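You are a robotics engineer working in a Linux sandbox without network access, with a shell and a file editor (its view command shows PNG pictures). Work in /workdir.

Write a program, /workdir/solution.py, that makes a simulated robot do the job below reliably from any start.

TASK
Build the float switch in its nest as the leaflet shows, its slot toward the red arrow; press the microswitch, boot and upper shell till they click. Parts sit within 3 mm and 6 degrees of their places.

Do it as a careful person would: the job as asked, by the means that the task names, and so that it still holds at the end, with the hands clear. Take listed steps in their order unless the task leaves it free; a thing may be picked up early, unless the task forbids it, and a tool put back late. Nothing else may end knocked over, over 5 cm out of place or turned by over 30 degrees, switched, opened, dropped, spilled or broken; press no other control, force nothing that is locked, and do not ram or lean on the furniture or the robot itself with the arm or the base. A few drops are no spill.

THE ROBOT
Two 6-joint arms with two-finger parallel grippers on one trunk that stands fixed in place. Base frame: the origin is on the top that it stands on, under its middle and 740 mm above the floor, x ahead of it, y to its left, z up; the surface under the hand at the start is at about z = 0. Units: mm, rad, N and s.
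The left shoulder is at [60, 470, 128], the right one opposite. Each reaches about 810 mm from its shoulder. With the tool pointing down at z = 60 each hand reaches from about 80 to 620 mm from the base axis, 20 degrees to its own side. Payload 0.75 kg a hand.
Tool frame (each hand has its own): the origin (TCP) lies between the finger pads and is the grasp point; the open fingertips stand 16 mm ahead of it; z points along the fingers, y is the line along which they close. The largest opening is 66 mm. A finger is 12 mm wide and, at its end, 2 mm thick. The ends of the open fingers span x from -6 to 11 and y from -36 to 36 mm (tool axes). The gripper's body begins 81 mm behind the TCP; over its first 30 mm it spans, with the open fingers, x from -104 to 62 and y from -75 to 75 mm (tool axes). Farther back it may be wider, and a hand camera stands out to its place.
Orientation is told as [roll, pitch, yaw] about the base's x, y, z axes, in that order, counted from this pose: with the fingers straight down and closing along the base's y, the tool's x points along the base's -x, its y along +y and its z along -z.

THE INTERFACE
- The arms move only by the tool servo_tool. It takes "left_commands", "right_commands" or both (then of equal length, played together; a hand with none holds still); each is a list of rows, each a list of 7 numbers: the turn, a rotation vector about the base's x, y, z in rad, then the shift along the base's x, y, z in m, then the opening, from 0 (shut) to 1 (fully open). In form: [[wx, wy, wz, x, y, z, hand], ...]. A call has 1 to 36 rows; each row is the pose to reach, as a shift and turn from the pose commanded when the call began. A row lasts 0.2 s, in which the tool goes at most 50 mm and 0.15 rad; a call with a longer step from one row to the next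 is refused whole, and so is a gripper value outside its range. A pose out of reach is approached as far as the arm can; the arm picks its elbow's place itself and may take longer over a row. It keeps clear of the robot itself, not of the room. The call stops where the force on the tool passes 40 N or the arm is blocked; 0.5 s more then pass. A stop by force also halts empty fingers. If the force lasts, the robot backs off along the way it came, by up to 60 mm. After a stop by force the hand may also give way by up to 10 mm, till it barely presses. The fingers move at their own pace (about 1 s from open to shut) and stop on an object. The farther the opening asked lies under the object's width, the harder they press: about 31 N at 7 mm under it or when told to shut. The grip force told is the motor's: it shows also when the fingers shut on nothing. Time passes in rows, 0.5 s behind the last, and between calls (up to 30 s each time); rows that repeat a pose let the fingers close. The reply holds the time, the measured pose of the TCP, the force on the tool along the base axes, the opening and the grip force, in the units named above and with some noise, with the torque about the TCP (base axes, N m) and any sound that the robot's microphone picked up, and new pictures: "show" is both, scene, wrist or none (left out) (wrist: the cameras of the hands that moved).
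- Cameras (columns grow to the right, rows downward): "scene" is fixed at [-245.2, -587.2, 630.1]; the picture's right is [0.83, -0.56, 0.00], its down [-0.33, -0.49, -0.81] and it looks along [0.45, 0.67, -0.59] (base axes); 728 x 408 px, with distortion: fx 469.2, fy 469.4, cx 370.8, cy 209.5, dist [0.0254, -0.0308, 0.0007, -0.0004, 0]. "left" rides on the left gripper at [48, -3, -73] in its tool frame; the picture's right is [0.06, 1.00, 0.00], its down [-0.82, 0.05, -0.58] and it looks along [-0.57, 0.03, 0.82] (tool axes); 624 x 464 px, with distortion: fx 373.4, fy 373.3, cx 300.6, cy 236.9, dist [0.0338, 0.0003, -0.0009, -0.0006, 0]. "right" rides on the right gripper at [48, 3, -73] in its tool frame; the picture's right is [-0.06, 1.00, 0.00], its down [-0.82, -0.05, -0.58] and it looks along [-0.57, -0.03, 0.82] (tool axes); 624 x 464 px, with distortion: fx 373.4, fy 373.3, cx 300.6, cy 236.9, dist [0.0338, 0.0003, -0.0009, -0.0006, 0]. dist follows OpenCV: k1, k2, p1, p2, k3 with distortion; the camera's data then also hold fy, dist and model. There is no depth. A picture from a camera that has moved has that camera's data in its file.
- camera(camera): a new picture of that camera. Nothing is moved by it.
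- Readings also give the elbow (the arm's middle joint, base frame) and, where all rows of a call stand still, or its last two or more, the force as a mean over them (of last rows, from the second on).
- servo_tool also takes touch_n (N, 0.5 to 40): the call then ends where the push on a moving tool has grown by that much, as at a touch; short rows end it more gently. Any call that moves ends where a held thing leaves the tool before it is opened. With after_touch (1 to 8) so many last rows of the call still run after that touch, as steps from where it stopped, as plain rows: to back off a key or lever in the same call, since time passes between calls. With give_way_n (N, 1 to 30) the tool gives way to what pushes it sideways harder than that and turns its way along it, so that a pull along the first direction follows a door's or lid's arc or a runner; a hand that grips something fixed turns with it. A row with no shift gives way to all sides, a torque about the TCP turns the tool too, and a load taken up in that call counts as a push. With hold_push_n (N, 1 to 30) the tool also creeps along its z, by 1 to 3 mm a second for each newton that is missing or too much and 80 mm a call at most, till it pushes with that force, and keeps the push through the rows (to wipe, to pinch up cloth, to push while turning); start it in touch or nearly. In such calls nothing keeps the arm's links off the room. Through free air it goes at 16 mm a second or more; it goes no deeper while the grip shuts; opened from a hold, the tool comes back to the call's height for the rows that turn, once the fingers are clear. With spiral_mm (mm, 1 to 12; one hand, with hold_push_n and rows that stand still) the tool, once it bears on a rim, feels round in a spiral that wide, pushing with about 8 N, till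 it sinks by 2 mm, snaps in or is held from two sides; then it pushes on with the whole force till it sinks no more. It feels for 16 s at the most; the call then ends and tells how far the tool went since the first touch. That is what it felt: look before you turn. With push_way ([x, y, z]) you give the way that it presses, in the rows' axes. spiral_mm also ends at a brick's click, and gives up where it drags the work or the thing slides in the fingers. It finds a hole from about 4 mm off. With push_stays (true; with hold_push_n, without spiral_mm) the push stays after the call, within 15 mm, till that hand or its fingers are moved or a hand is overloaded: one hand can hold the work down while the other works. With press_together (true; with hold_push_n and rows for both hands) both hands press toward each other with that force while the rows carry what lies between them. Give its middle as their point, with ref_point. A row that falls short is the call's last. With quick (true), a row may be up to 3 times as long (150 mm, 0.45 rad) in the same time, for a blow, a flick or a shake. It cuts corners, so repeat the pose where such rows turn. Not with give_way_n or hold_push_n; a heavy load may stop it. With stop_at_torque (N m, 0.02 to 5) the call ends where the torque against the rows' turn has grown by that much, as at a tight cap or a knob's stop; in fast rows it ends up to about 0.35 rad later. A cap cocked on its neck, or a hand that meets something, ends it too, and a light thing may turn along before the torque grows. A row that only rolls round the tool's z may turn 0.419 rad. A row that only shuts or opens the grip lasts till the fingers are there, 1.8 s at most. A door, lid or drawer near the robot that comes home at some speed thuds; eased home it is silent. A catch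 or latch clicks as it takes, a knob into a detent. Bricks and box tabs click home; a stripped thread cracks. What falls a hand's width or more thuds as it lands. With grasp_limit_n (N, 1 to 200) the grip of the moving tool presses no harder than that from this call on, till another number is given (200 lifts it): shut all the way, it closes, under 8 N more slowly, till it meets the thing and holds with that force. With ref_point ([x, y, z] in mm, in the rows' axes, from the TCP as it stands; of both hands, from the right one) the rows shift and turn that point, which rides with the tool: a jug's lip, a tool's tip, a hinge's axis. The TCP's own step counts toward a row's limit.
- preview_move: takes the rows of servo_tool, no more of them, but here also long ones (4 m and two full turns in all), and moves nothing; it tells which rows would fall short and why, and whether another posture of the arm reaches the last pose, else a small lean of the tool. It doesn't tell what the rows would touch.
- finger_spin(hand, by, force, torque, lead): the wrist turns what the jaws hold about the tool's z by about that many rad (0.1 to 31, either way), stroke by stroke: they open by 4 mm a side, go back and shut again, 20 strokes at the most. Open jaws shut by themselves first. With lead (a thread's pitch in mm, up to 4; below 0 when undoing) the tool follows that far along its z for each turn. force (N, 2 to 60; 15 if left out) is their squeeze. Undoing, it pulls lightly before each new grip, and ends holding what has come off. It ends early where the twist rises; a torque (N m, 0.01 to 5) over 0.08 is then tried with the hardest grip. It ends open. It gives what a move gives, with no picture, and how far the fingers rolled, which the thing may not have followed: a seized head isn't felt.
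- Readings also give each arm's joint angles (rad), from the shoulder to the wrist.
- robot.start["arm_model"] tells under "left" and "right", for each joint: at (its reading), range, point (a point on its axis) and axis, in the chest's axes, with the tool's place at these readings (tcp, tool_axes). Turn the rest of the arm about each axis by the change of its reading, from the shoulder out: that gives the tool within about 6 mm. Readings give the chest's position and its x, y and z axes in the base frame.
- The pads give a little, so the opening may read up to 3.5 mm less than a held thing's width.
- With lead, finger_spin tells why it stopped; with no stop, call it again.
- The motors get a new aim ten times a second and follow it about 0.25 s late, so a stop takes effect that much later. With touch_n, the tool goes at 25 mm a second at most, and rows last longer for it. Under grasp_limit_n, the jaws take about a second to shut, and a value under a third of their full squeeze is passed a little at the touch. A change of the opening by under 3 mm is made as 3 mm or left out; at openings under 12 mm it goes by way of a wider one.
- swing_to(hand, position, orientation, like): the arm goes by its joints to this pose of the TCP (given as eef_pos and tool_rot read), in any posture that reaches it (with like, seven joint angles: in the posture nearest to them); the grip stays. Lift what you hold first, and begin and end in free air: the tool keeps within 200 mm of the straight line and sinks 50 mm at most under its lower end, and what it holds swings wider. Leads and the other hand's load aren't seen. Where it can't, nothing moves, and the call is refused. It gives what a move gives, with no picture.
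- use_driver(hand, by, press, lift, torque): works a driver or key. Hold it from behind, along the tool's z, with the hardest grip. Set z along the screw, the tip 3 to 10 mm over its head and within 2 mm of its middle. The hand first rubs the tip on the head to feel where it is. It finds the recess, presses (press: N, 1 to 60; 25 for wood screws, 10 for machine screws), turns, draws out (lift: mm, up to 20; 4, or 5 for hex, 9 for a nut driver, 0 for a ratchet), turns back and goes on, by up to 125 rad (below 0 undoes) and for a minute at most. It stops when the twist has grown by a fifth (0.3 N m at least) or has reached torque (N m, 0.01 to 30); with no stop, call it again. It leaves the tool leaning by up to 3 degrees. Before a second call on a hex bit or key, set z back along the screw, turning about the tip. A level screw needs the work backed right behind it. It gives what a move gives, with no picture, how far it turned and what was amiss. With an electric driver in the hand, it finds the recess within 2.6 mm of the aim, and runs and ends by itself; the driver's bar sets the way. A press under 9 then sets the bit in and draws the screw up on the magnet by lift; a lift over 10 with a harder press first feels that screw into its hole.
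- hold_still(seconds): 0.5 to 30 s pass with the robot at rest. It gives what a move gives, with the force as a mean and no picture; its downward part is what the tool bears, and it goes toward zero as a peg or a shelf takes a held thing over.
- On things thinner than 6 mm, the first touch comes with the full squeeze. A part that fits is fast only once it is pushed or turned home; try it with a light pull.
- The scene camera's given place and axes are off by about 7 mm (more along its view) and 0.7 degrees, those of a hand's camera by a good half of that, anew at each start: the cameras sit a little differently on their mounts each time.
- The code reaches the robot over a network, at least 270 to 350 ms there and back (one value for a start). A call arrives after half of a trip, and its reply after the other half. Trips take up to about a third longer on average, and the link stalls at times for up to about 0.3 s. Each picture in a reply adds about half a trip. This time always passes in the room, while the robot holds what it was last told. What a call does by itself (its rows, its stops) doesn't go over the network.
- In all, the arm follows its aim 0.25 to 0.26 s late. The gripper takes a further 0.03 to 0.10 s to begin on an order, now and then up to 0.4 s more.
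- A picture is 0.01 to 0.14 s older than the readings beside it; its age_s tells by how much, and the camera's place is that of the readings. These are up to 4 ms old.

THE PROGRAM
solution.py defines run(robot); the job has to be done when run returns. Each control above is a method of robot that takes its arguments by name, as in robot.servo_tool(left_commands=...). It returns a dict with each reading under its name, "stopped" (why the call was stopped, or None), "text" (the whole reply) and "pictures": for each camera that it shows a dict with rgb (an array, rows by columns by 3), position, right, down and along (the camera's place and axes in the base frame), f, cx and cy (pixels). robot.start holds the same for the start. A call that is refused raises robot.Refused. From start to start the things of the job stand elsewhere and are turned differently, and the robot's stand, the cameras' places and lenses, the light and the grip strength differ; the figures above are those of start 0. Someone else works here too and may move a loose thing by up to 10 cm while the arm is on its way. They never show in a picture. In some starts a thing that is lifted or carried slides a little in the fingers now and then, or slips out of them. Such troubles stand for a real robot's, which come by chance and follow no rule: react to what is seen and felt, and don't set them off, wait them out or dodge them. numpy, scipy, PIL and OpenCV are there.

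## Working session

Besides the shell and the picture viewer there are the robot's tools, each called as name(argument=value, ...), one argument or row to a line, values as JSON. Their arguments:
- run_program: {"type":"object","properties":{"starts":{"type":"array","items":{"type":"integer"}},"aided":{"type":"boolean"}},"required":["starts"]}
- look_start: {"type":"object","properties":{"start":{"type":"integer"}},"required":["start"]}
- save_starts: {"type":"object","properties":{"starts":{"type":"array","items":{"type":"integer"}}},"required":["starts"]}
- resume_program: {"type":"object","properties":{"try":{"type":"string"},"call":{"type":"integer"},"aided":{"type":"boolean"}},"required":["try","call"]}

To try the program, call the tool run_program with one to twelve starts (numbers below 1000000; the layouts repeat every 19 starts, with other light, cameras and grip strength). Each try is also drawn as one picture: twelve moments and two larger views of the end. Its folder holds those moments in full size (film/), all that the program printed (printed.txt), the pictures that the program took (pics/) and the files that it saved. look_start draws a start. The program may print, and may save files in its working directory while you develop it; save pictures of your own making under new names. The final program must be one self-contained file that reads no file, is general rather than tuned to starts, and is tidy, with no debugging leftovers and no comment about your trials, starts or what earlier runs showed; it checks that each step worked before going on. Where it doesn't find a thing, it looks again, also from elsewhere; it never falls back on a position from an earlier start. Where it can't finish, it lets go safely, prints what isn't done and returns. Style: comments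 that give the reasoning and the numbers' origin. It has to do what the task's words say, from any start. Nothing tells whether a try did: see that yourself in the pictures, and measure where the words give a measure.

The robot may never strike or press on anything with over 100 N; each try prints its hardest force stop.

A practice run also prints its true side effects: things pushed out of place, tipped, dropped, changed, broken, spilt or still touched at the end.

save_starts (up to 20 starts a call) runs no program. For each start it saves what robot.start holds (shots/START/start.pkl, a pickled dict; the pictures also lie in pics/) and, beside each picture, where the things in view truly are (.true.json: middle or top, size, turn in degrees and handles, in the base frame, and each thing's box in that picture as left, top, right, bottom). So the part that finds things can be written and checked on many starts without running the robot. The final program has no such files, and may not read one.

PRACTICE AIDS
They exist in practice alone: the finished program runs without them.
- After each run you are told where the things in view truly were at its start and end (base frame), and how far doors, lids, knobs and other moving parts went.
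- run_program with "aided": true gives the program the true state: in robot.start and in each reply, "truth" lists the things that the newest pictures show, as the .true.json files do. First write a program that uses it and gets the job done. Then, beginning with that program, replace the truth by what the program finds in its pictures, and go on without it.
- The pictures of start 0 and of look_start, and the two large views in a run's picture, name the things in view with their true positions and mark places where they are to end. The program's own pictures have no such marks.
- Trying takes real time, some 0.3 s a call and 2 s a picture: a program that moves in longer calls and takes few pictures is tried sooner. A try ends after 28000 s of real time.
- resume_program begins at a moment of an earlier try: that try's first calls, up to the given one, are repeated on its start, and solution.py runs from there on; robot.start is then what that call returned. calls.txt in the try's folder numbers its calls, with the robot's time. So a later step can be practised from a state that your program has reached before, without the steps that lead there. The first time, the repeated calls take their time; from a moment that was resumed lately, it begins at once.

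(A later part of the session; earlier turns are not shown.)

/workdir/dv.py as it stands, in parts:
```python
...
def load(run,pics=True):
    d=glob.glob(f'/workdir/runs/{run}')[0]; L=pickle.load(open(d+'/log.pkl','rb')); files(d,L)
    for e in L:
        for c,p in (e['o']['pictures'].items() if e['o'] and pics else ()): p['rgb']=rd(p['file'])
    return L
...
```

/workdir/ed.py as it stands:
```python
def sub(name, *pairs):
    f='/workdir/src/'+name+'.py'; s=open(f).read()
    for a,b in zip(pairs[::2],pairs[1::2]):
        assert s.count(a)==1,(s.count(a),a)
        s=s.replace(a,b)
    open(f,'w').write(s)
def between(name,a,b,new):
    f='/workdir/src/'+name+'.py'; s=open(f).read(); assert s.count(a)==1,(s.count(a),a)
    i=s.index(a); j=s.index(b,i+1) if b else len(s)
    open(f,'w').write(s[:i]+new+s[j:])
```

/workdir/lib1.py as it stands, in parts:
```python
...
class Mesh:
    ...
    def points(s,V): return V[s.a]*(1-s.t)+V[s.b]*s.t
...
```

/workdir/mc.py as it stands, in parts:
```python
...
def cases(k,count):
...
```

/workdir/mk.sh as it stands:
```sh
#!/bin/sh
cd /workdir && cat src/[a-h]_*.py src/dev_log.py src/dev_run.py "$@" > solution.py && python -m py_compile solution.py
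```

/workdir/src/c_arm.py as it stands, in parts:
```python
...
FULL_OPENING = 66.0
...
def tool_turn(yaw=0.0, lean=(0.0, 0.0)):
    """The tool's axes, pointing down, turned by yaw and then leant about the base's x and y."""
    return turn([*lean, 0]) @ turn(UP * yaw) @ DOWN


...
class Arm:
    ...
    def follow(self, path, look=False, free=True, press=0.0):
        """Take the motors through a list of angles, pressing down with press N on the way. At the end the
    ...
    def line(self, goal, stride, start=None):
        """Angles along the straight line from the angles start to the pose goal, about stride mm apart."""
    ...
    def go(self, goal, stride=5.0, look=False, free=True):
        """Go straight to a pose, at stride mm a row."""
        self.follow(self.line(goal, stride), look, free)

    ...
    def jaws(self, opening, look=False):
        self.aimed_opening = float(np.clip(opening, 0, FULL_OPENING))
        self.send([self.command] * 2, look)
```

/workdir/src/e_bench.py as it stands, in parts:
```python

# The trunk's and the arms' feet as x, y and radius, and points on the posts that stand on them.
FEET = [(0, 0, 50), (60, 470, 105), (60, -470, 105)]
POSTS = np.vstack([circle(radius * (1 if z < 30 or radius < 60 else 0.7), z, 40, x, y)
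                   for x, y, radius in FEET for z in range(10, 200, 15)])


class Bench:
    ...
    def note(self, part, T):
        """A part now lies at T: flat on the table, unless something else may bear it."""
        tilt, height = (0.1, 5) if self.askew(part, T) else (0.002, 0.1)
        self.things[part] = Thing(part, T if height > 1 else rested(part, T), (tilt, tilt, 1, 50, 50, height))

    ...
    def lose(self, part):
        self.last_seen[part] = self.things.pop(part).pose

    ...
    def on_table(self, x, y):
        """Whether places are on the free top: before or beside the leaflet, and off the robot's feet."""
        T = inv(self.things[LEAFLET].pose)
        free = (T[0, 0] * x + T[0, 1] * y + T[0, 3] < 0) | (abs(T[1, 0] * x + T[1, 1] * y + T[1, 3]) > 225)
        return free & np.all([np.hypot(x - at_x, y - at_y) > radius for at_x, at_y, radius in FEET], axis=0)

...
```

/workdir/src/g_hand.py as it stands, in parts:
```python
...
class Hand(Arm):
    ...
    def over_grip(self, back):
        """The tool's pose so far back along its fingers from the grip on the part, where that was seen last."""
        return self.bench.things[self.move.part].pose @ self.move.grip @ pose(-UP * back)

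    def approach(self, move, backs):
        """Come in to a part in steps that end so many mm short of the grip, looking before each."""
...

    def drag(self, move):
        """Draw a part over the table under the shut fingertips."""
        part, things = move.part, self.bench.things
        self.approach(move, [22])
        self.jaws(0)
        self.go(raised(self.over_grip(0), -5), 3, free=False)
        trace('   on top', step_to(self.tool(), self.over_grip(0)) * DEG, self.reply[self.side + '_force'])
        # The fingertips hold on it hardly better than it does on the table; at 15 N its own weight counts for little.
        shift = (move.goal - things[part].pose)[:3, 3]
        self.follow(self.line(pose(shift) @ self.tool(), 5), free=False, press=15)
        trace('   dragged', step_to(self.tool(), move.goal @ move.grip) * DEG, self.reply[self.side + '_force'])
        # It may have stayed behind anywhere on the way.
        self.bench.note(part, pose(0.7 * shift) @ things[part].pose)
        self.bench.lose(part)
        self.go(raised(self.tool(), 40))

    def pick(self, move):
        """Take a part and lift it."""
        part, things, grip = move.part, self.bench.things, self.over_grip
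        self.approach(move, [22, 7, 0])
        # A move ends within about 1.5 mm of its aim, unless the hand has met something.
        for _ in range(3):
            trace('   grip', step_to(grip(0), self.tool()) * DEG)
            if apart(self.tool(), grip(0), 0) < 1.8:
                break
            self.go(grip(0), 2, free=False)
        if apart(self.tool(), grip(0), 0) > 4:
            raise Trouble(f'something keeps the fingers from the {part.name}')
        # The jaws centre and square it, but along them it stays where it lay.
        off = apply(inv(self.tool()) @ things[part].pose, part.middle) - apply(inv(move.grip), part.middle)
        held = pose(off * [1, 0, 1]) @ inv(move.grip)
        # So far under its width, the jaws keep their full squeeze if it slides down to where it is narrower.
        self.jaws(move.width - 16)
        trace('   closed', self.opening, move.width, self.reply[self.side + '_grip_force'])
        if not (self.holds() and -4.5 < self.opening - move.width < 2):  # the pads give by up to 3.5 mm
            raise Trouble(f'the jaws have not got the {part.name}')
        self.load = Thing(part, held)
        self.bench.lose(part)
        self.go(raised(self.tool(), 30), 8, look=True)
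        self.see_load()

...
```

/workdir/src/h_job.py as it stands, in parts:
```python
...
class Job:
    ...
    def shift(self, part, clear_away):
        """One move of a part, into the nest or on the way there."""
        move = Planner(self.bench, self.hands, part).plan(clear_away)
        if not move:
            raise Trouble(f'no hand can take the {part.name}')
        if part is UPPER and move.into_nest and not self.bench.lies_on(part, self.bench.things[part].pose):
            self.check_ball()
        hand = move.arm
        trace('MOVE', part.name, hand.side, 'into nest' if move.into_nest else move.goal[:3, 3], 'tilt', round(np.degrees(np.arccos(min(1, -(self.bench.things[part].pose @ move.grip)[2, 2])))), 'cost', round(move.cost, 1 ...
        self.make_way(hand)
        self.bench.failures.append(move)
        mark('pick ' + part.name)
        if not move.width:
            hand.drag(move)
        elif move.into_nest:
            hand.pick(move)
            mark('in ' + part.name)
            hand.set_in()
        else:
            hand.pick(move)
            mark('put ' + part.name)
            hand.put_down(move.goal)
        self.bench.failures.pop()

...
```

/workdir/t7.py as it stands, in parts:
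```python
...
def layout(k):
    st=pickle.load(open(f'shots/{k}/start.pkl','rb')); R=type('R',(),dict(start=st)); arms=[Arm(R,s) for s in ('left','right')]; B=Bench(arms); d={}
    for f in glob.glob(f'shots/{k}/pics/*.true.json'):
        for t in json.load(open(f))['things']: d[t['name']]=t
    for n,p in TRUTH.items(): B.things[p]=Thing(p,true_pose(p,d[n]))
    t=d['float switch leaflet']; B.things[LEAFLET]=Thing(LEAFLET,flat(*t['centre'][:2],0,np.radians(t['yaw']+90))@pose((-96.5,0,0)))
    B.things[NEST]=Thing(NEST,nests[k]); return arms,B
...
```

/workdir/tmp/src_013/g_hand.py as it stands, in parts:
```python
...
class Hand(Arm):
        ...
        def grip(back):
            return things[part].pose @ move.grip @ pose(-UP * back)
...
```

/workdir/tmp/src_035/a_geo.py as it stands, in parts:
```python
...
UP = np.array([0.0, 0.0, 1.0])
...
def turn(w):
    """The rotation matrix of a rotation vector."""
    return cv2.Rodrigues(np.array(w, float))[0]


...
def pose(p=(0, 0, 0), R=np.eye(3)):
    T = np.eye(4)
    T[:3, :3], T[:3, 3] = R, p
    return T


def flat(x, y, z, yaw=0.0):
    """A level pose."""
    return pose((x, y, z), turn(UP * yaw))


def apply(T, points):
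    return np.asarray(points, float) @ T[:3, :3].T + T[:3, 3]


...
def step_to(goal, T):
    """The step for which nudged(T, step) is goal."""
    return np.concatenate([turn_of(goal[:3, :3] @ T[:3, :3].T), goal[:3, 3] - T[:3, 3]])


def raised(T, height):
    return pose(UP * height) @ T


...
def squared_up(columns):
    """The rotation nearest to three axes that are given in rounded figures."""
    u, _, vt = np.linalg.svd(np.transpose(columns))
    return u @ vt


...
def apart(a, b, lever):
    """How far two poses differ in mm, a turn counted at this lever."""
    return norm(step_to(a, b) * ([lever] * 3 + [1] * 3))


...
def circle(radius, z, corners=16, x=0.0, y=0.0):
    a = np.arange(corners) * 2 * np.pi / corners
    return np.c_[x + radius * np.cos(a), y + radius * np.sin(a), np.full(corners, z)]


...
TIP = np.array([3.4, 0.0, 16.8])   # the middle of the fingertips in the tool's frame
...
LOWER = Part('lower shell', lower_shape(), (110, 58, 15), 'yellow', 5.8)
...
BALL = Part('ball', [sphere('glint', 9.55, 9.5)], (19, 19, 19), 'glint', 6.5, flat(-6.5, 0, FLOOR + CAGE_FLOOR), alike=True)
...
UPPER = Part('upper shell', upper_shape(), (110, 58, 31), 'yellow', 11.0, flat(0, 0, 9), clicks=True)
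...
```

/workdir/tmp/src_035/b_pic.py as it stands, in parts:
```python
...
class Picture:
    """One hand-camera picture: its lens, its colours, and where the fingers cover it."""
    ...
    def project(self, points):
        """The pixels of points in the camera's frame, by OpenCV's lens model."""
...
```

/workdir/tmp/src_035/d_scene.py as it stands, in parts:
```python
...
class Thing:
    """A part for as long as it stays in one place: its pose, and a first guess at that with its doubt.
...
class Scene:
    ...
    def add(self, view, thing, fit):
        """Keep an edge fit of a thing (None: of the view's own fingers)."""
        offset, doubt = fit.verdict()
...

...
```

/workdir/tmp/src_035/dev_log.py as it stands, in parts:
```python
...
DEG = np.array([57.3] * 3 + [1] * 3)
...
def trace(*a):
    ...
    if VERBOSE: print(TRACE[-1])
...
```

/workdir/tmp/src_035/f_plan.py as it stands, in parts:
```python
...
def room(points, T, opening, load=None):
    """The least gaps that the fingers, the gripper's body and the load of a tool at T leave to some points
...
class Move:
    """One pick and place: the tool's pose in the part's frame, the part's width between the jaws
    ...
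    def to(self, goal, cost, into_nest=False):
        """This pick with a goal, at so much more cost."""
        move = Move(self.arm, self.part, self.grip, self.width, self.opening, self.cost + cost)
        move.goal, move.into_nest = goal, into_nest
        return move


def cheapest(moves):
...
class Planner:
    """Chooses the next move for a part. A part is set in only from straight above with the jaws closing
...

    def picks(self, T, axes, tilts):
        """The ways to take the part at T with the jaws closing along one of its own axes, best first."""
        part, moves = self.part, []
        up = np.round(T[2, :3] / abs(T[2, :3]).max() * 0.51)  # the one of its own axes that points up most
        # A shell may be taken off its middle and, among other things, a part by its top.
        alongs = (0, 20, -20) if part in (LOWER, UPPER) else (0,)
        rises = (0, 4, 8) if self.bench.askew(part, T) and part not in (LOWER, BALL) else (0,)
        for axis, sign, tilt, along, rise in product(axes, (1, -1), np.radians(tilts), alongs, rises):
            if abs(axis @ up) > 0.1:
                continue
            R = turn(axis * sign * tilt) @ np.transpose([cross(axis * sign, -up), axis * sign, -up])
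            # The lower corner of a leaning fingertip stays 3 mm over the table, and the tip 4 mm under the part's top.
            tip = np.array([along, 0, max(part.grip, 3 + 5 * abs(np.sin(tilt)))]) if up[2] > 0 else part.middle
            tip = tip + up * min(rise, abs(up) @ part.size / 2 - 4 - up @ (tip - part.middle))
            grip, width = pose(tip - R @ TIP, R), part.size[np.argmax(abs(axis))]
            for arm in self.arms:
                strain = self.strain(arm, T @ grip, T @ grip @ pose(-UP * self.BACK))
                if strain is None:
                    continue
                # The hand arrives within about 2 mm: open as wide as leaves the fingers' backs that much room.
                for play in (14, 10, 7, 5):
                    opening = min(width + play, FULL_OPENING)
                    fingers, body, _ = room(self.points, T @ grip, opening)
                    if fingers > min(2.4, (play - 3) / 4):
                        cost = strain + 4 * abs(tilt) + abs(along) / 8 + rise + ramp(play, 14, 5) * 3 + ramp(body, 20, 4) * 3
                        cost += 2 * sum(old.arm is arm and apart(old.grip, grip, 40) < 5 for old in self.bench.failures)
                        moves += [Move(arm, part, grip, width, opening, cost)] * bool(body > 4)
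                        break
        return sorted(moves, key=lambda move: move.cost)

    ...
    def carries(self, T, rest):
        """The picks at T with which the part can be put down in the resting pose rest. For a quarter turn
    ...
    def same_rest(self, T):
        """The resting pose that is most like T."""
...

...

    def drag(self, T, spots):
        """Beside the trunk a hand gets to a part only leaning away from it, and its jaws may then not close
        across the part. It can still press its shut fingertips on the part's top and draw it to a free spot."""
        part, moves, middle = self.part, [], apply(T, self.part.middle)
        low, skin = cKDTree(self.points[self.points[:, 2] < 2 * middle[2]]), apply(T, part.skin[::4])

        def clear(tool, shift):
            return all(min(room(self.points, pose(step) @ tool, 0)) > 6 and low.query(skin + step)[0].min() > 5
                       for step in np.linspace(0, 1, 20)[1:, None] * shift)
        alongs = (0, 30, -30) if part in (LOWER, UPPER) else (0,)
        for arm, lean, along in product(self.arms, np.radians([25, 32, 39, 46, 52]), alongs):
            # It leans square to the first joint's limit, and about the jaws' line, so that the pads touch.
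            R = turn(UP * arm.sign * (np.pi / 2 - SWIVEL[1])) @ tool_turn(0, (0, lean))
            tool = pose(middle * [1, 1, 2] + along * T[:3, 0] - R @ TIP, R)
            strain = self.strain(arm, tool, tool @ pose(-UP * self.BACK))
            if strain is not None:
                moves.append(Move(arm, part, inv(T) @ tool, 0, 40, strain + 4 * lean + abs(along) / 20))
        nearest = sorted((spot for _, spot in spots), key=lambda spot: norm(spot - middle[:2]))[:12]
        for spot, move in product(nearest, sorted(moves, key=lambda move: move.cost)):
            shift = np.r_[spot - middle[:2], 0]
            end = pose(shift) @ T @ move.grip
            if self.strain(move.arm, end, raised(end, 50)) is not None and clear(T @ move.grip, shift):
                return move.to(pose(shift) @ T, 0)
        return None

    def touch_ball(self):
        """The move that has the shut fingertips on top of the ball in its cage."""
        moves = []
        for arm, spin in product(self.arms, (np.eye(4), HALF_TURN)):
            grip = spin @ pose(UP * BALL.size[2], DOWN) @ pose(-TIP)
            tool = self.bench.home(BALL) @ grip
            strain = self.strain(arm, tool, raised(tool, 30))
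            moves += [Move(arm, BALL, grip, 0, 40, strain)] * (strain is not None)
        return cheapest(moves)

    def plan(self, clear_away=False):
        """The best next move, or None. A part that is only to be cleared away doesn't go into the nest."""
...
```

```bash
cd /workdir && cat > mcrep.py <<'E'
import pickle,numpy as np,cv2
from collections import Counter
R=pickle.load(open('tmp/mc0.pkl','rb'))+pickle.load(open('tmp/mc1.pkl','rb'))
print(len(R),'max time',max(r[6] for r in R))
kinds=lambda r:'>'.join(s.rstrip('0123456789') for s in r[5])
for name in dict.fromkeys(r[2] for r in R): print(name,Counter(kinds(r) for r in R if r[2]==name))
for r in R:
    if set(kinds(r).split('>'))-{'in','put'} or len(r[5])>3: print(*r)
im=np.full((620,1000,3),255,np.uint8)
for r in R:
    k=kinds(r); c=(0,0,255) if 'NONE' in k or 'LOOP' in k else (255,0,0) if 'drag' in k or 'pull' in k else (0,160,0)
    cv2.circle(im,(int(500-r[3][1]),int(580-r[3][0])),2 if c[1] else 4,c,-1)
cv2.circle(im,(500,580),50,(0,0,0)); cv2.imwrite('tmp/mc.png',im)
E
python mcrep.py
```

```text
1040 max time 22.5
lower shell Counter({'in': 107, 'put>in': 31, 'drag>in': 4, 'drag>put>in': 2})
weight Counter({'in': 108, 'put>in': 37, 'drag>put>in': 2})
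cage Counter({'put>in': 78, 'in': 60, 'drag>put>in': 5})
ball Counter({'in': 105, 'put>in': 47})
microswitch Counter({'put>put>in': 109, 'put>in': 43})
boot Counter({'in': 107, 'put>in': 39, 'drag>in': 2, 'drag>put>in': 2, 'NONE': 2})
upper shell Counter({'in': 84, 'put>in': 56, 'drag>in': 8, 'drag>put>in': 2})
0 41 boot [94. 54.] 32 ['drag2', 'in3'] 0.1
0 44 boot [91. 88.] 32 ['drag2', 'in3'] 0.1
4 16 cage [59. 84.] 65 ['drag3', 'put12', 'in2'] 0.7
8 50 upper shell [  58. -212.] -161 ['drag2', 'in0'] 0.2
8 52 upper shell [  45. -209.] -161 ['drag2', 'in0'] 0.1
1 0 lower shell [78. 77.] -144 ['drag2', 'put13', 'in4'] 0.7
1 6 lower shell [76. 93.] -144 ['drag2', 'put13', 'in4'] 0.7
7 11 weight [39. 95.] -105 ['drag3', 'put8', 'in2'] 0.4
7 48 upper shell [  40. -145.] 133 ['drag3', 'in3'] 0.2
9 40 boot [ 40. -98.] 132 ['drag5', 'put8', 'in0'] 0.4
9 43 boot [  37. -146.] 132 ['drag4', 'put7', 'in0'] 0.3
9 45 boot [  13. -129.] 132 ['NONE'] 0.1
11 48 upper shell [   7. -213.] -6 ['drag3', 'in1'] 0.1
11 49 upper shell [  25. -206.] -6 ['drag3', 'in1'] 0.1
11 50 upper shell [ 83. -76.] -6 ['drag2', 'put13', 'in2'] 0.6
11 51 upper shell [  77. -105.] -6 ['drag2', 'put13', 'in2'] 0.6
11 52 upper shell [  62. -143.] -6 ['drag2', 'in1'] 0.1
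11 53 upper shell [  87. -139.] -6 ['drag2', 'in1'] 0.1
11 54 upper shell [  17. -206.] -6 ['drag3', 'in1'] 0.1
13 13 cage [ 28. 124.] 145 ['drag3', 'put8', 'in2'] 1.6
13 15 cage [  7. 113.] 145 ['drag5', 'put9', 'in2'] 1.2
13 17 cage [ 24. 117.] 145 ['drag4', 'put8', 'in2'] 1.6
13 19 cage [ 25. 116.] 145 ['drag4', 'put8', 'in2'] 1.6
15 2 lower shell [ 87. 226.] 179 ['drag2', 'in2'] 0.2
15 3 lower shell [ 91. 167.] 179 ['drag2', 'in3'] 0.2
15 5 lower shell [ 87. 179.] 179 ['drag2', 'in3'] 0.2
15 7 lower shell [ 86. 220.] 179 ['drag2', 'in2'] 0.2
17 13 weight [ 25. 108.] -118 ['drag4', 'put9', 'in2'] 0.3
17 41 boot [ 434. -270.] -135 ['NONE'] 0.2
```

View /workdir/tmp/mc.png

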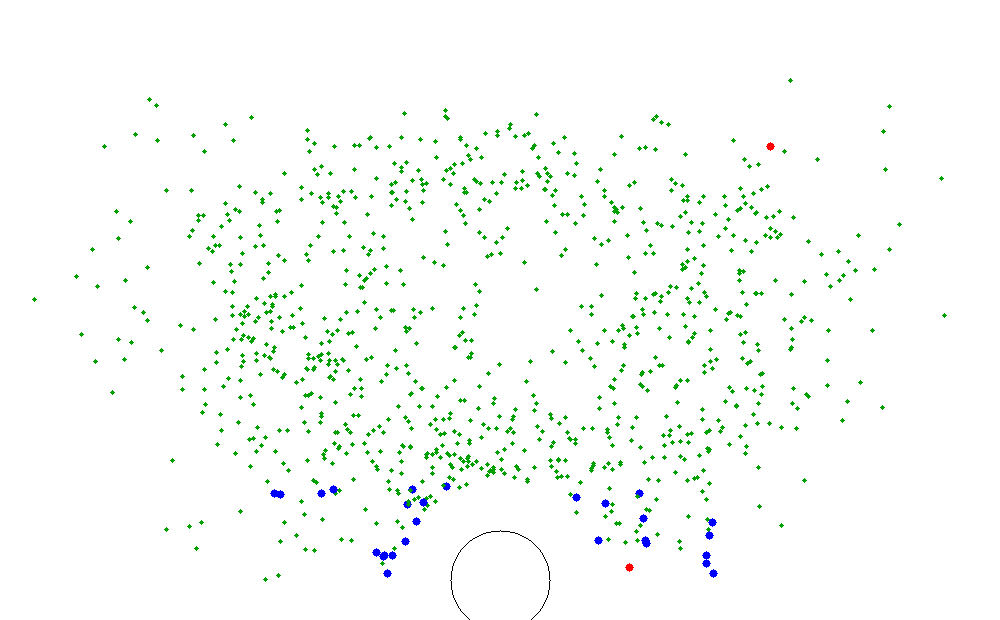

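```bash
cd /workdir && cp -r src tmp/src_037 && python - <<'E'
from ed import *
sub('f_plan', """        move = Move(self.arm, self.part, self.grip, self.width, self.opening, self.cost + cost)
        move.goal, move.into_nest = goal, into_nest
        return move

""", """        move = type(self)(self.arm, self.part, self.grip, self.width, self.opening, self.cost + cost)
        move.goal, move.into_nest = goal, into_nest
        return move


class Drag(Move):
    \"\"\"A move in which the part slides over the table.\"\"\"

""")
between('f_plan', "    def drag(self, T, spots):", "    def touch_ball(self):", '''    def drags(self, T):
        """The ways to get hold of the part at T, though not squarely: a shell under the shut fingertips,
        a smaller part pinched at its middle, which would tip over under them. Best first."""
        part, moves, middle, skin = self.part, [], apply(T, self.part.middle), apply(T, self.part.skin)
        shell, leans = part in (LOWER, UPPER), np.radians([25, 32, 39, 46, 52])
        for arm, yaw, lean, along in product(self.arms, np.arange(24) * np.pi / 12, [*leans, *-leans], (0, 30, -30)[:1 + 2 * shell]):
            # It leans about the jaws' line, so that the pads touch; best with the camera uppermost, which then sees more.
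            R = turn(UP * yaw) @ tool_turn(0, (0, lean))
            width = 0 if shell else 2 * abs((skin - middle) @ R[:, 1]).max()
            tip = middle * [1, 1, 2] + along * T[:3, 0] if shell else np.maximum(middle, [-np.inf, -np.inf, 8])
            tool, opening = pose(tip - R @ TIP, R), 40 if shell else width + 12
            strain = self.strain(arm, tool, tool @ pose(-UP * self.BACK)) if opening <= FULL_OPENING else None
            if strain is not None:
                cost = strain + 4 * abs(lean) + 2 * (lean < 0) + (abs(along) + width) / 20
                moves.append(Drag(arm, part, inv(T) @ tool, width, opening, cost))
        return sorted(moves, key=lambda move: move.cost)

    def drag(self, T, spots):
        """Beside the trunk or the leaflet a hand gets to a part only leaning away from them, and its jaws may then
        not close square to the part. It can still draw it to a free spot near by."""
        middle, skin = apply(T, self.part.middle), apply(T, self.part.skin[::4])
        low = cKDTree(self.points[self.points[:, 2] < 2 * middle[2]])

        def roomy(move, step):
            fingers, body, _ = room(self.points, pose(step) @ T @ move.grip, move.width and move.opening)
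            return fingers > 2.4 and body > 6
        moves = [move for move in self.drags(T) if roomy(move, np.zeros(3))]
        for spot in sorted((spot for _, spot in spots), key=lambda spot: norm(spot - middle[:2]))[:12]:
            steps = np.linspace(0, 1, 20)[1:, None] * np.r_[spot - middle[:2], 0]
            for move in moves if all(low.query(skin + step)[0].min() > 5 for step in steps) else ():
                end = pose(steps[-1]) @ T @ move.grip
                if self.strain(move.arm, end, raised(end, 50)) is not None and all(roomy(move, step) for step in steps):
                    return move.to(pose(steps[-1]) @ T, 0)
        return None

''')
between('g_hand', "    def drag(self, move):", "    def pick(self, move):", '''    def drag(self, move):
        """Draw a part over the table, pinched between the jaws or under the shut fingertips."""
        part, things, pinched = move.part, self.bench.things, move.width > 0
        self.approach(move, [22, 0] if pinched else [22])
        self.jaws(0)
        self.go(raised(self.over_grip(0), 2 if pinched else -5), 3, free=False)
        trace('   on top', self.opening, move.width, step_to(self.tool(), self.over_grip(0)) * DEG, self.reply[self.side + '_force'])
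        # The fingertips hold on a shell hardly better than it does on the table; at 15 N its weight counts for little.
        shift = (move.goal - things[part].pose)[:3, 3]
        self.follow(self.line(pose(shift) @ self.tool(), 5), free=False, press=0 if pinched else 15)
        trace('   dragged', self.opening, step_to(self.tool(), move.goal @ move.grip) * DEG, self.reply[self.side + '_force'])
        # It may have stayed behind anywhere on the way.
        self.bench.note(part, pose(0.7 * shift) @ things[part].pose)
        self.bench.lose(part)
        if pinched:
            self.jaws(move.opening)
        self.go(raised(self.tool(), 40))

''')
sub('h_job', "        if not move.width:\n", "        if isinstance(move, Drag):\n")
E
cat > mc2.py <<'E'
from mc import *
R=pickle.load(open('tmp/mc0.pkl','rb'))+pickle.load(open('tmp/mc1.pkl','rb'))
hard={(r[0],r[1]) for r in R if r[5][0][:4] in('drag','NONE')}
def show(m,T):
    R=(T@m.grip)[:3,:3]
    return f"{m.arm.side} lean {np.degrees(np.arcsin(R[2,0])):.0f} jaw {np.degrees(np.arctan2(R[1,1],R[0,1]))-90:.0f} along {m.grip[0,3]:.0f} w {m.width:.0f} to {apply(m.goal,m.part.middle)[:2].round()} cost {m.cost:.1f}"
arms,B=layout(11); B.things[BALL]=Thing(BALL,flat(270,0,0)); T=B.things[UPPER].pose; print('11',show(Planner(B,arms,UPPER).plan(),T))
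for k in sorted({k for k,n in hard}):
    for n,(arms,B,p,T) in enumerate(cases(k,8)):
        if (k,n) in hard:
            t0=time.time(); m=Planner(B,arms,p).plan(); print(k,n,p.name,apply(T,p.middle)[:2].round(),m and show(m,T),round(time.time()-t0,1),flush=True)
E
./mk.sh; python mc2.py; grep "MOVE upper" runs/037_start30/trace.txt runs/036_start11/trace.txt
```

```text
runs/037_start30/trace.txt: 218 MOVE upper shell right [ 150. -300.   -0.] tilt 39 cost 6.5 at [   7.9 -136.5   -0. ]
runs/037_start30/trace.txt: 228 MOVE upper shell right into nest tilt 0 cost 1.1 at [ 143.9 -287.5   -0. ]
runs/036_start11/trace.txt: 227 MOVE upper shell right [ 150. -300.   -0.] tilt 39 cost 6.5 at [   7.5 -136.2   -0. ]
runs/036_start11/trace.txt: 237 MOVE upper shell right into nest tilt 0 cost 1.2 at [ 143.5 -289.7   -0. ]Traceback (most recent call last):
  File "/workdir/mc2.py", line 7, in <module>
    arms,B=layout(11); B.things[BALL]=Thing(BALL,flat(270,0,0)); T=B.things[UPPER].pose; print('11',show(Planner(B,arms,UPPER).plan(),T))
                                                                                                    ~~~~^^^^^^^^^^^^^^^^^^^^^^^^^^^^^^^^
  File "/workdir/mc2.py", line 5, in show
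    R=(T@m.grip)[:3,:3]
         ^^^^^^
AttributeError: 'NoneType' object has no attribute 'grip'
```

```bash
cd /workdir && sed -i "s/^arms,B=layout(11); B.things\[BALL\]=Thing(BALL,flat(270,0,0));/arms,B=layout(11); [B.things.pop(p) for p in ORDER[:-1]];/" mc2.py && python mc2.py
```

```text
11 right lean 46 jaw -30 along 6 w 0 to [ 150. -300.] cost 4.2
0 41 boot [94. 54.] left lean 25 jaw -15 along 7 w 50 to [150. 150.] cost 6.7 0.3
0 44 boot [91. 88.] left lean 25 jaw -15 along 7 w 50 to [150. 150.] cost 6.1 0.3
1 0 lower shell [78. 77.] left lean 32 jaw 15 along -4 w 0 to [150.  90.] cost 2.2 0.9
1 6 lower shell [76. 93.] left lean 32 jaw 0 along -7 w 0 to [150.  90.] cost 2.2 0.9
4 16 cage [59. 84.] left lean -39 jaw -165 along 6 w 47 to [150.  30.] cost 7.0 0.6
7 11 weight [39. 95.] left lean 39 jaw 15 along -11 w 39 to [150.  90.] cost 5.2 0.3
7 48 upper shell [  40. -145.] right lean 39 jaw -30 along 4 w 0 to [ 150. -150.] cost 2.7 0.6
8 50 upper shell [  58. -212.] right lean 25 jaw 0 along -3 w 0 to [ 150. -240.] cost 1.7 0.7
8 52 upper shell [  45. -209.] right lean 32 jaw 0 along -4 w 0 to [ 150. -240.] cost 2.2 0.6
9 40 boot [ 40. -98.] right lean -52 jaw -180 along 8 w 49 to [ 150. -120.] cost 8.1 0.2
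9 43 boot [  37. -146.] right lean -39 jaw -180 along 6 w 49 to [ 150. -120.] cost 7.5 0.2
9 45 boot [  13. -129.] None 0.2
11 48 upper shell [   7. -213.] right lean 39 jaw 0 along -1 w 0 to [ 150. -300.] cost 3.2 0.4
11 49 upper shell [  25. -206.] right lean 39 jaw 0 along -1 w 0 to [ 150. -300.] cost 2.7 0.5
11 50 upper shell [ 83. -76.] right lean 32 jaw 0 along -1 w 0 to [150.  30.] cost 2.2 1.0
11 51 upper shell [  77. -105.] right lean 32 jaw 0 along -1 w 0 to [150.  30.] cost 2.2 0.9
11 52 upper shell [  62. -143.] right lean 32 jaw 0 along -1 w 0 to [ 150. -300.] cost 2.2 0.7
11 53 upper shell [  87. -139.] right lean 25 jaw 0 along -1 w 0 to [ 150. -300.] cost 1.7 1.0
11 54 upper shell [  17. -206.] right lean 39 jaw 0 along -1 w 0 to [ 150. -300.] cost 2.7 0.4
13 13 cage [ 28. 124.] left lean 39 jaw 15 along 10 w 47 to [150. 120.] cost 5.7 0.2
13 15 cage [  7. 113.] left lean -52 jaw -165 along 9 w 47 to [150. 120.] cost 8.0 0.2
13 17 cage [ 24. 117.] left lean 39 jaw 15 along 10 w 47 to [150. 120.] cost 6.6 0.2
13 19 cage [ 25. 116.] left lean 39 jaw 15 along 10 w 47 to [150. 120.] cost 6.5 0.2
15 2 lower shell [ 87. 226.] left lean 25 jaw 0 along 0 w 0 to [150. 240.] cost 1.7 0.8
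15 3 lower shell [ 91. 167.] left lean 25 jaw 0 along 0 w 0 to [150. 180.] cost 1.7 0.9
15 5 lower shell [ 87. 179.] left lean 25 jaw 0 along 0 w 0 to [150. 180.] cost 1.7 0.8
15 7 lower shell [ 86. 220.] left lean 25 jaw 0 along 0 w 0 to [150. 210.] cost 1.7 0.8
17 13 weight [ 25. 108.] left lean 39 jaw 30 along -7 w 33 to [150. 120.] cost 6.6 0.2
17 41 boot [ 434. -270.] right lean 39 jaw -60 along -13 w 23 to [ 420. -270.] cost 3.9 0.4
```

```bash
cd /workdir && python - <<'E'
from mc import *
for n,(arms,B,p,T) in enumerate(cases(9,8)):
    if n==45:
        P=Planner(B,arms,p)
        for m in P.drags(T):
            R=(T@m.grip)[:3,:3]; print(f"{m.arm.side} lean {np.degrees(np.arcsin(R[2,0])):.0f} jaw {np.degrees(np.arctan2(R[1,1],R[0,1]))-90:.0f} w {m.width:.0f} cost {m.cost:.1f}",np.array(room(P.points,T@m.grip,m.opening)))
        skin=apply(T,p.skin); mid=apply(T,p.middle); print(mid,p.middle,p.skin.min(0),p.skin.max(0))
E
```

```text
right lean 52 jaw 0 w 49 cost 6.1 [  7.1 -18.9  99. ]
right lean 46 jaw 0 w 49 cost 6.5 [  7.4 -16.6  99. ]
right lean 52 jaw 15 w 36 cost 6.8 [  7.1 -13.4  99. ]
right lean 46 jaw 15 w 36 cost 7.7 [ 7.4  1.7 99. ]
right lean -52 jaw -180 w 49 cost 8.2 [ 7.1  4.3 99. ]
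right lean -46 jaw -180 w 49 cost 9.1 [ 7.4  5.1 99. ]
right lean -52 jaw -165 w 36 cost 9.6 [ 7.1  3.6 99. ]
[  13.2 -129.5   11. ] [ 0.  0. 11.] [ -8. -10.   0.] [33.8 10.  22. ]
```

```bash
cd /workdir && python - <<'E'
from dv import *
st=pickle.load(open('shots/9/start.pkl','rb')); p=st['pictures']['scene']; pic=Picture(p)
C=pose(p['position'],squared_up([p[k] for k in('right','down','along')]))
im=cv2.resize(pic.rgb,None,fx=3,fy=3,interpolation=cv2.INTER_CUBIC)
for r,z,c in ((50,0,(255,0,0)),(50,30,(255,0,0)),(50,50,(255,0,255)),(35,100,(0,255,255)),(35,200,(0,255,255)),(50,150,(255,255,0))):
    for u in pic.project(apply(inv(C),circle(r,z,40))): cv2.circle(im,tuple(int(v) for v in (u+.5)*3),2,c,-1)
u=pic.project(apply(inv(C),np.array([[0,0,80.]])))[0]*3
cv2.imwrite('tmp/a.png',im[max(int(u[1])-350,0):int(u[1])+250,max(int(u[0])-350,0):int(u[0])+350,::-1])
E
```

```text
(no output)
```

View /workdir/tmp/a.png

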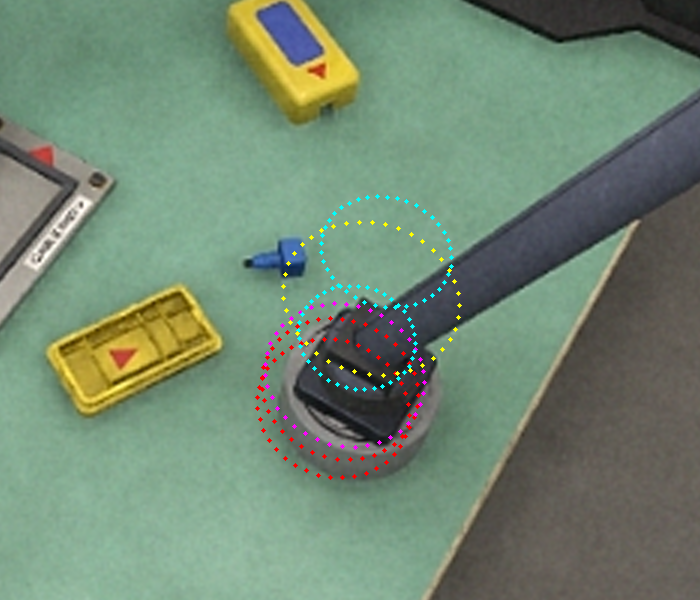

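```bash
cd /workdir && python - <<'E'
from ed import *
sub('e_bench', """# The trunk's and the arms' feet as x, y and radius, and points on the posts that stand on them.
FEET = [(0, 0, 50), (60, 470, 105), (60, -470, 105)]
POSTS = np.vstack([circle(radius * (1 if z < 30 or radius < 60 else 0.7), z, 40, x, y)
                   for x, y, radius in FEET for z in range(10, 200, 15)])
""", """# The trunk's and the arms' feet as x, y, radius and height, and points on them and on their slimmer posts.
FEET = [(0, 0, 50, 100), (60, 470, 105, 30), (60, -470, 105, 30)]
POSTS = np.vstack([circle(radius * (1 if z < height else 0.7), z, 40, x, y)
                   for x, y, radius, height in FEET for z in range(10, 200, 15)])
""", "for at_x, at_y, radius in FEET]", "for at_x, at_y, radius, _ in FEET]")
between('f_plan', "    def drags(self, T):", "    def touch_ball(self):", '''    def drags(self, T):
        """The ways to get hold of the part at T, if not squarely, best first. A shell is held under the shut
        fingertips. A smaller part would tip over under them, and is pinched at its middle instead."""
        part, moves, middle, skin = self.part, [], apply(T, self.part.middle), apply(T, self.part.skin)
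        shell, leans = part in (LOWER, UPPER), np.radians([25, 32, 39, 46, 52])
        # The lower corner of a leaning fingertip is up to 5 mm under its middle, and stays 3 mm over the table.
        tips = [middle * [1, 1, 2] + along * T[:3, 0] for along in (0, 30, -30)] if shell else [[*middle[:2], max(middle[2], 8)]]
        for arm, yaw, lean, tip in product(self.arms, np.arange(24) * np.pi / 12, np.r_[leans, -leans], np.array(tips)):
            # It leans about the jaws' line, so that the pads touch; best with the camera uppermost, where it sees more.
            R = turn(UP * yaw) @ tool_turn(0, (0, lean))
            width = 0 if shell else 2 * abs((skin - middle) @ R[:, 1]).max()
            tool, opening = pose(tip - R @ TIP, R), 40 if shell else width + 12
            strain = self.strain(arm, tool, tool @ pose(-UP * self.BACK)) if opening <= FULL_OPENING else None
            if strain is not None:
                cost = strain + 4 * abs(lean) + 2 * (lean < 0) + (norm((tip - middle)[:2]) + width) / 20
                moves.append(Drag(arm, part, inv(T) @ tool, width, opening, cost))
        return sorted(moves, key=lambda move: move.cost)

    def drag(self, T, spots):
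        """Beside the trunk or the leaflet a hand gets to a part only leaning away from them, and its jaws may then
        not close square to the part. It can still draw it to the nearest free spot where they do."""
        middle, skin = apply(T, self.part.middle), apply(T, self.part.skin[::4])
        low = cKDTree(self.points[self.points[:, 2] < 2 * middle[2]])

        def roomy(move, step):
            fingers, body, _ = room(self.points, pose(step) @ T @ move.grip, move.opening if move.width else 0)
            return fingers > 2.4 and body > 6
        moves = [move for move in self.drags(T) if roomy(move, np.zeros(3))]
        for spot in sorted((spot for _, spot in spots), key=lambda spot: norm(spot - middle[:2]))[:30]:
            steps = np.linspace(0, 1, 20)[1:, None] * np.r_[spot - middle[:2], 0]
            goal = pose(steps[-1]) @ T
            if all(low.query(skin + step)[0].min() > 5 for step in steps) and self.carries(goal, self.same_rest(goal)):
                for move in moves:
                    reached = self.strain(move.arm, goal @ move.grip, raised(goal @ move.grip, 50)) is not None
                    if reached and all(roomy(move, step) for step in steps):
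                        return move.to(goal, 0)
        return None

''')
E
./mk.sh; python mc2.py;  awk 'length>125 && !/^ *(trace|mark)\(/ {print FILENAME": "FNR": "length}' src/[a-h]_*.py
```

```text
11 right lean 46 jaw -30 along 6 w 0 to [ 150. -300.] cost 4.2
0 41 boot [94. 54.] left lean 25 jaw -15 along 7 w 50 to [150. 150.] cost 6.7 0.4
0 44 boot [91. 88.] left lean 25 jaw -15 along 7 w 50 to [150. 150.] cost 6.1 0.3
1 0 lower shell [78. 77.] left lean 32 jaw 15 along -4 w 0 to [150.  90.] cost 2.2 1.0
1 6 lower shell [76. 93.] left lean 32 jaw 0 along -7 w 0 to [150.  90.] cost 2.2 1.0
4 16 cage [59. 84.] left lean -39 jaw -165 along 6 w 47 to [150.  30.] cost 7.0 0.8
7 11 weight [39. 95.] left lean 39 jaw 15 along -11 w 39 to [150.  90.] cost 5.2 0.3
7 48 upper shell [  40. -145.] right lean 39 jaw -30 along 4 w 0 to [ 150. -150.] cost 2.7 0.8
8 50 upper shell [  58. -212.] right lean 25 jaw 0 along -3 w 0 to [ 150. -240.] cost 1.7 0.8
8 52 upper shell [  45. -209.] right lean 32 jaw 0 along -4 w 0 to [ 150. -240.] cost 2.2 0.7
9 40 boot [ 40. -98.] right lean -46 jaw -180 along 7 w 49 to [150. -90.] cost 7.7 0.2
9 43 boot [  37. -146.] right lean -39 jaw -180 along 6 w 49 to [ 150. -120.] cost 7.5 0.2
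9 45 boot [  13. -129.] right lean -52 jaw -165 along 10 w 36 to [ 150. -120.] cost 9.6 0.2
11 48 upper shell [   7. -213.] right lean 39 jaw 0 along -1 w 0 to [ 150. -300.] cost 3.2 0.5
11 49 upper shell [  25. -206.] right lean 39 jaw 0 along -1 w 0 to [ 150. -300.] cost 2.7 0.6
11 50 upper shell [ 83. -76.] right lean 32 jaw 0 along -1 w 0 to [150.  30.] cost 2.2 1.1
11 51 upper shell [  77. -105.] right lean 32 jaw 0 along -1 w 0 to [150.  30.] cost 2.2 1.0
11 52 upper shell [  62. -143.] right lean 32 jaw 0 along -1 w 0 to [ 150. -300.] cost 2.2 0.8
11 53 upper shell [  87. -139.] right lean 25 jaw 0 along -1 w 0 to [ 150. -300.] cost 1.7 1.0
11 54 upper shell [  17. -206.] right lean 39 jaw 0 along -1 w 0 to [ 150. -300.] cost 2.7 0.5
13 13 cage [ 28. 124.] left lean 39 jaw 15 along 10 w 47 to [150. 120.] cost 5.7 0.3
13 15 cage [  7. 113.] left lean -52 jaw -165 along 9 w 47 to [150. 120.] cost 8.0 0.2
13 17 cage [ 24. 117.] left lean 39 jaw 15 along 10 w 47 to [150. 120.] cost 6.6 0.3
13 19 cage [ 25. 116.] left lean 39 jaw 15 along 10 w 47 to [150. 120.] cost 6.5 0.3
15 2 lower shell [ 87. 226.] left lean 25 jaw 0 along 0 w 0 to [150. 240.] cost 1.7 0.9
15 3 lower shell [ 91. 167.] left lean 25 jaw 0 along 0 w 0 to [150. 180.] cost 1.7 0.9
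15 5 lower shell [ 87. 179.] left lean 25 jaw 0 along 0 w 0 to [150. 180.] cost 1.7 0.9
15 7 lower shell [ 86. 220.] left lean 25 jaw 0 along 0 w 0 to [150. 210.] cost 1.7 0.9
17 13 weight [ 25. 108.] left lean 39 jaw 30 along -7 w 33 to [150. 120.] cost 6.6 0.3
17 41 boot [ 434. -270.] right lean 39 jaw -60 along -13 w 23 to [ 420. -270.] cost 3.9 0.5
src/f_plan.py: 196: 129
```

```bash
cd /workdir && python - <<'E'
from ed import *
sub('f_plan', """        tips = [middle * [1, 1, 2] + along * T[:3, 0] for along in (0, 30, -30)] if shell else [[*middle[:2], max(middle[2], 8)]]
        for arm, yaw, lean, tip in product(self.arms, np.arange(24) * np.pi / 12, np.r_[leans, -leans], np.array(tips)):
""", """        top, waist = middle * [1, 1, 2], np.r_[middle[:2], max(middle[2], 8)]
        tips = [top + along * T[:3, 0] for along in (0, 30, -30)] if shell else [waist]
        for arm, yaw, lean, tip in product(self.arms, np.arange(24) * np.pi / 12, np.r_[leans, -leans], tips):
""", """                moves.append(Drag(arm, part, inv(T) @ tool, width, opening, cost))
""", """                moves.append(Drag(arm, part, inv(T) @ tool, width, opening, cost + self.distrust(arm, inv(T) @ tool)))
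""", """                        cost += 2 * sum(old.arm is arm and apart(old.grip, grip, 40) < 5 for old in self.bench.failures)
                        moves += [Move(arm, part, grip, width, opening, cost)] * bool(body > 4)
""", """                        moves += [Move(arm, part, grip, width, opening, cost + self.distrust(arm, grip))] * bool(body > 4)
""", """    def picks(self, T, axes, tilts):
""", """    def distrust(self, arm, grip):
        \"\"\"What it costs that this grip has gone wrong before.\"\"\"
        return 2 * sum(old.arm is arm and apart(old.grip, grip, 40) < 5 for old in self.bench.failures)

    def picks(self, T, axes, tilts):
""")
E
cat > src/x_drag.py <<'E'


# dev experiment: drag each part once, at a forced lean, before it is built in
_plan, _drags, DRAGGED, RNG = Planner.plan, Planner.drags, set(), np.random.default_rng()
def plan(self, clear_away=False):
    T = self.bench.things[self.part].pose
    if self.part not in DRAGGED and not clear_away:
        DRAGGED.add(self.part)
        for lean in RNG.permutation([-52, -46, -39, 39, 32, 25] if self.part not in (LOWER, UPPER) else [25, 32, 39, 46, 32, 39, -39]):
            ms = [m for m in _drags(self, T) if abs(np.degrees(np.arcsin((T @ m.grip)[2, 0])) - lean) < 2 and self.strain(m.arm, T @ m.grip, T @ m.grip) < 2]
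            RNG.shuffle(ms)
            for m in ms[:25]:
                back = -(T @ m.grip)[:2, 2]; back /= norm(back)
                spots = [s for s in self.spots(T) if 70 < norm(s[1] - T[:2, 3]) < 160 and (s[1] - T[:2, 3]) @ back > 0.6 * norm(s[1] - T[:2, 3])]
                self.drags = lambda T: [m]
                move = self.drag(T, spots[:4])
                del self.drags
                if move:
                    trace('EXPERIMENT drag', self.part.name, 'lean', lean, 'width', round(move.width), 'from', apply(T, self.part.middle), 'to', apply(move.goal, self.part.middle))
                    return move
    return _plan(self, clear_away)
Planner.plan = plan
E
./mk.sh src/x_drag.py
```

```text
(no output)
```

run_program(
  starts=[2,7,12,18],
  aided=true,
)

```text
start 2: the program ran to its end; ended at 910 s after 273 calls; force stops 0; side effects: none; picture: runs/038_start2/film.png
truly, at the start (base frame, mm): lower float shell middle [163.0, 131.0, 8.0], turned 163.0 degrees; ballast weight middle [331.0, 133.0, 12.0], turned 69.0 degrees; ball cage middle [384.0, -2.0, 11.0], turned 170.0 degrees; steel ball middle [387.0, 108.0, 10.0], turned 152.0 degrees; microswitch middle [203.0, -174.0, 6.0], turned -58.0 degrees; cable boot middle [334.0, -78.0, 11.0], turned 28.0 degrees; upper float shell middle [151.0, -15.0, 16.0], turned 141.0 degrees; float switch leaflet middle [597.0, 36.0, 133.0], turned -97.0 degrees
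truly, at the end (base frame, mm): lower float shell middle [290.0, 19.0, 16.0], turned -90.0 degrees; upper float shell middle [290.0, 19.0, 33.0], turned -90.0 degrees
The float switch is built.
 273 END cpu 124 clock 909.4 pics 153

start 7: the program ran to its end; ended at 958 s after 288 calls; force stops 0; side effects: none; picture: runs/038_start7/film.png
truly, at the start (base frame, mm): lower float shell middle [290.0, 196.0, 8.0], turned -32.0 degrees; ballast weight middle [133.0, 75.0, 12.0], turned 165.0 degrees; ball cage middle [398.0, -122.0, 11.0], turned 40.0 degrees; steel ball middle [172.0, 18.0, 10.0], turned 2.0 degrees; microswitch middle [309.0, -178.0, 6.0], turned 96.0 degrees; cable boot middle [341.0, -285.0, 11.0], turned -140.0 degrees; upper float shell middle [120.0, -162.0, 16.0], turned 43.0 degrees; float switch leaflet middle [572.0, -145.0, 133.0], turned -85.0 degrees
truly, at the end (base frame, mm): lower float shell middle [290.0, -80.0, 16.0], turned -90.0 degrees; ballast weight middle [289.0, -42.0, 24.0], turned 90.0 degrees; steel ball middle [290.0, -74.0, 25.0], turned -106.0 degrees; cable boot middle [290.0, -130.0, 23.0], turned -90.0 degrees; upper float shell middle [290.0, -80.0, 33.0], turned -90.0 degrees; float switch leaflet middle [572.0, -145.0, 133.0], turned -85.0 degrees
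Trying again: the lower shell lies elsewhere than was thought.
Trying again: the left hand has no free way there.
Trying again: the right arm stopped short: stopped in row 2 (right hand): the held thing left the tool; the commanded pose is now the measured one.
Trying again: the right arm stopped short: stopped in row 13 (right hand): the held thing left the tool; the commanded pose is now the measured one.
The float switch is built.
 288 END cpu 122 clock 958.1 pics 168

start 12: the program ran to its end; ended at 928 s after 276 calls; force stops 0; side effects: none; picture: runs/038_start12/film.png
truly, at the start (base frame, mm): lower float shell middle [282.0, 369.0, 8.0], turned -102.0 degrees; ballast weight middle [367.0, 237.0, 12.0], turned 157.0 degrees; ball cage middle [384.0, -17.0, 11.0], turned -72.0 degrees; steel ball middle [400.0, 305.0, 10.0], turned 92.0 degrees; microswitch middle [214.0, 31.0, 6.0], turned -135.0 degrees; cable boot middle [189.0, -27.0, 11.0], turned -143.0 degrees; upper float shell middle [195.0, -125.0, 16.0], turned -69.0 degrees; float switch leaflet middle [585.0, 138.0, 133.0], turned -96.0 degrees
truly, at the end (base frame, mm): lower float shell middle [290.0, 70.0, 16.0], turned -90.0 degrees; ballast weight middle [291.0, 108.0, 24.0], turned 90.0 degrees; ball cage middle [290.0, 76.0, 23.0], turned -90.0 degrees; steel ball middle [290.0, 75.0, 25.0], turned 3.0 degrees; microswitch middle [290.0, 47.0, 22.0], turned -90.0 degrees; cable boot middle [290.0, 20.0, 23.0], turned -90.0 degrees; upper float shell middle [290.0, 70.0, 33.0], turned -90.0 degrees; float switch leaflet middle [585.0, 138.0, 133.0], turned -96.0 degrees
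The float switch is built.
 276 END cpu 148 clock 928.3 pics 154

start 18: the program ran to its end; ended at 855 s after 250 calls; force stops 0; side effects: none; picture: runs/038_start18/film.png
truly, at the start (base frame, mm): lower float shell middle [219.0, 170.0, 8.0], turned -172.0 degrees; ballast weight middle [404.0, 231.0, 12.0], turned -7.0 degrees; ball cage middle [197.0, 0.0, 11.0], turned 178.0 degrees; steel ball middle [240.0, 102.0, 10.0], turned -131.0 degrees; microswitch middle [407.0, 23.0, 6.0], turned -178.0 degrees; cable boot middle [254.0, -131.0, 11.0], turned 170.0 degrees; upper float shell middle [168.0, -97.0, 16.0], turned -69.0 degrees; float switch leaflet middle [565.0, 43.0, 133.0], turned -90.0 degrees
truly, at the end (base frame, mm): lower float shell middle [289.0, -30.0, 16.0], turned -90.0 degrees; ballast weight middle [289.0, 8.0, 24.0], turned -90.0 degrees; ball cage middle [289.0, -24.0, 23.0], turned -90.0 degrees; steel ball middle [288.0, -24.0, 25.0], turned 138.0 degrees; microswitch middle [289.0, -53.0, 22.0], turned -90.0 degrees; cable boot middle [289.0, -80.0, 23.0], turned -90.0 degrees; upper float shell middle [289.0, -30.0, 33.0], turned -90.0 degrees
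The float switch is built.
 250 END cpu 123 clock 855.1 pics 136
```

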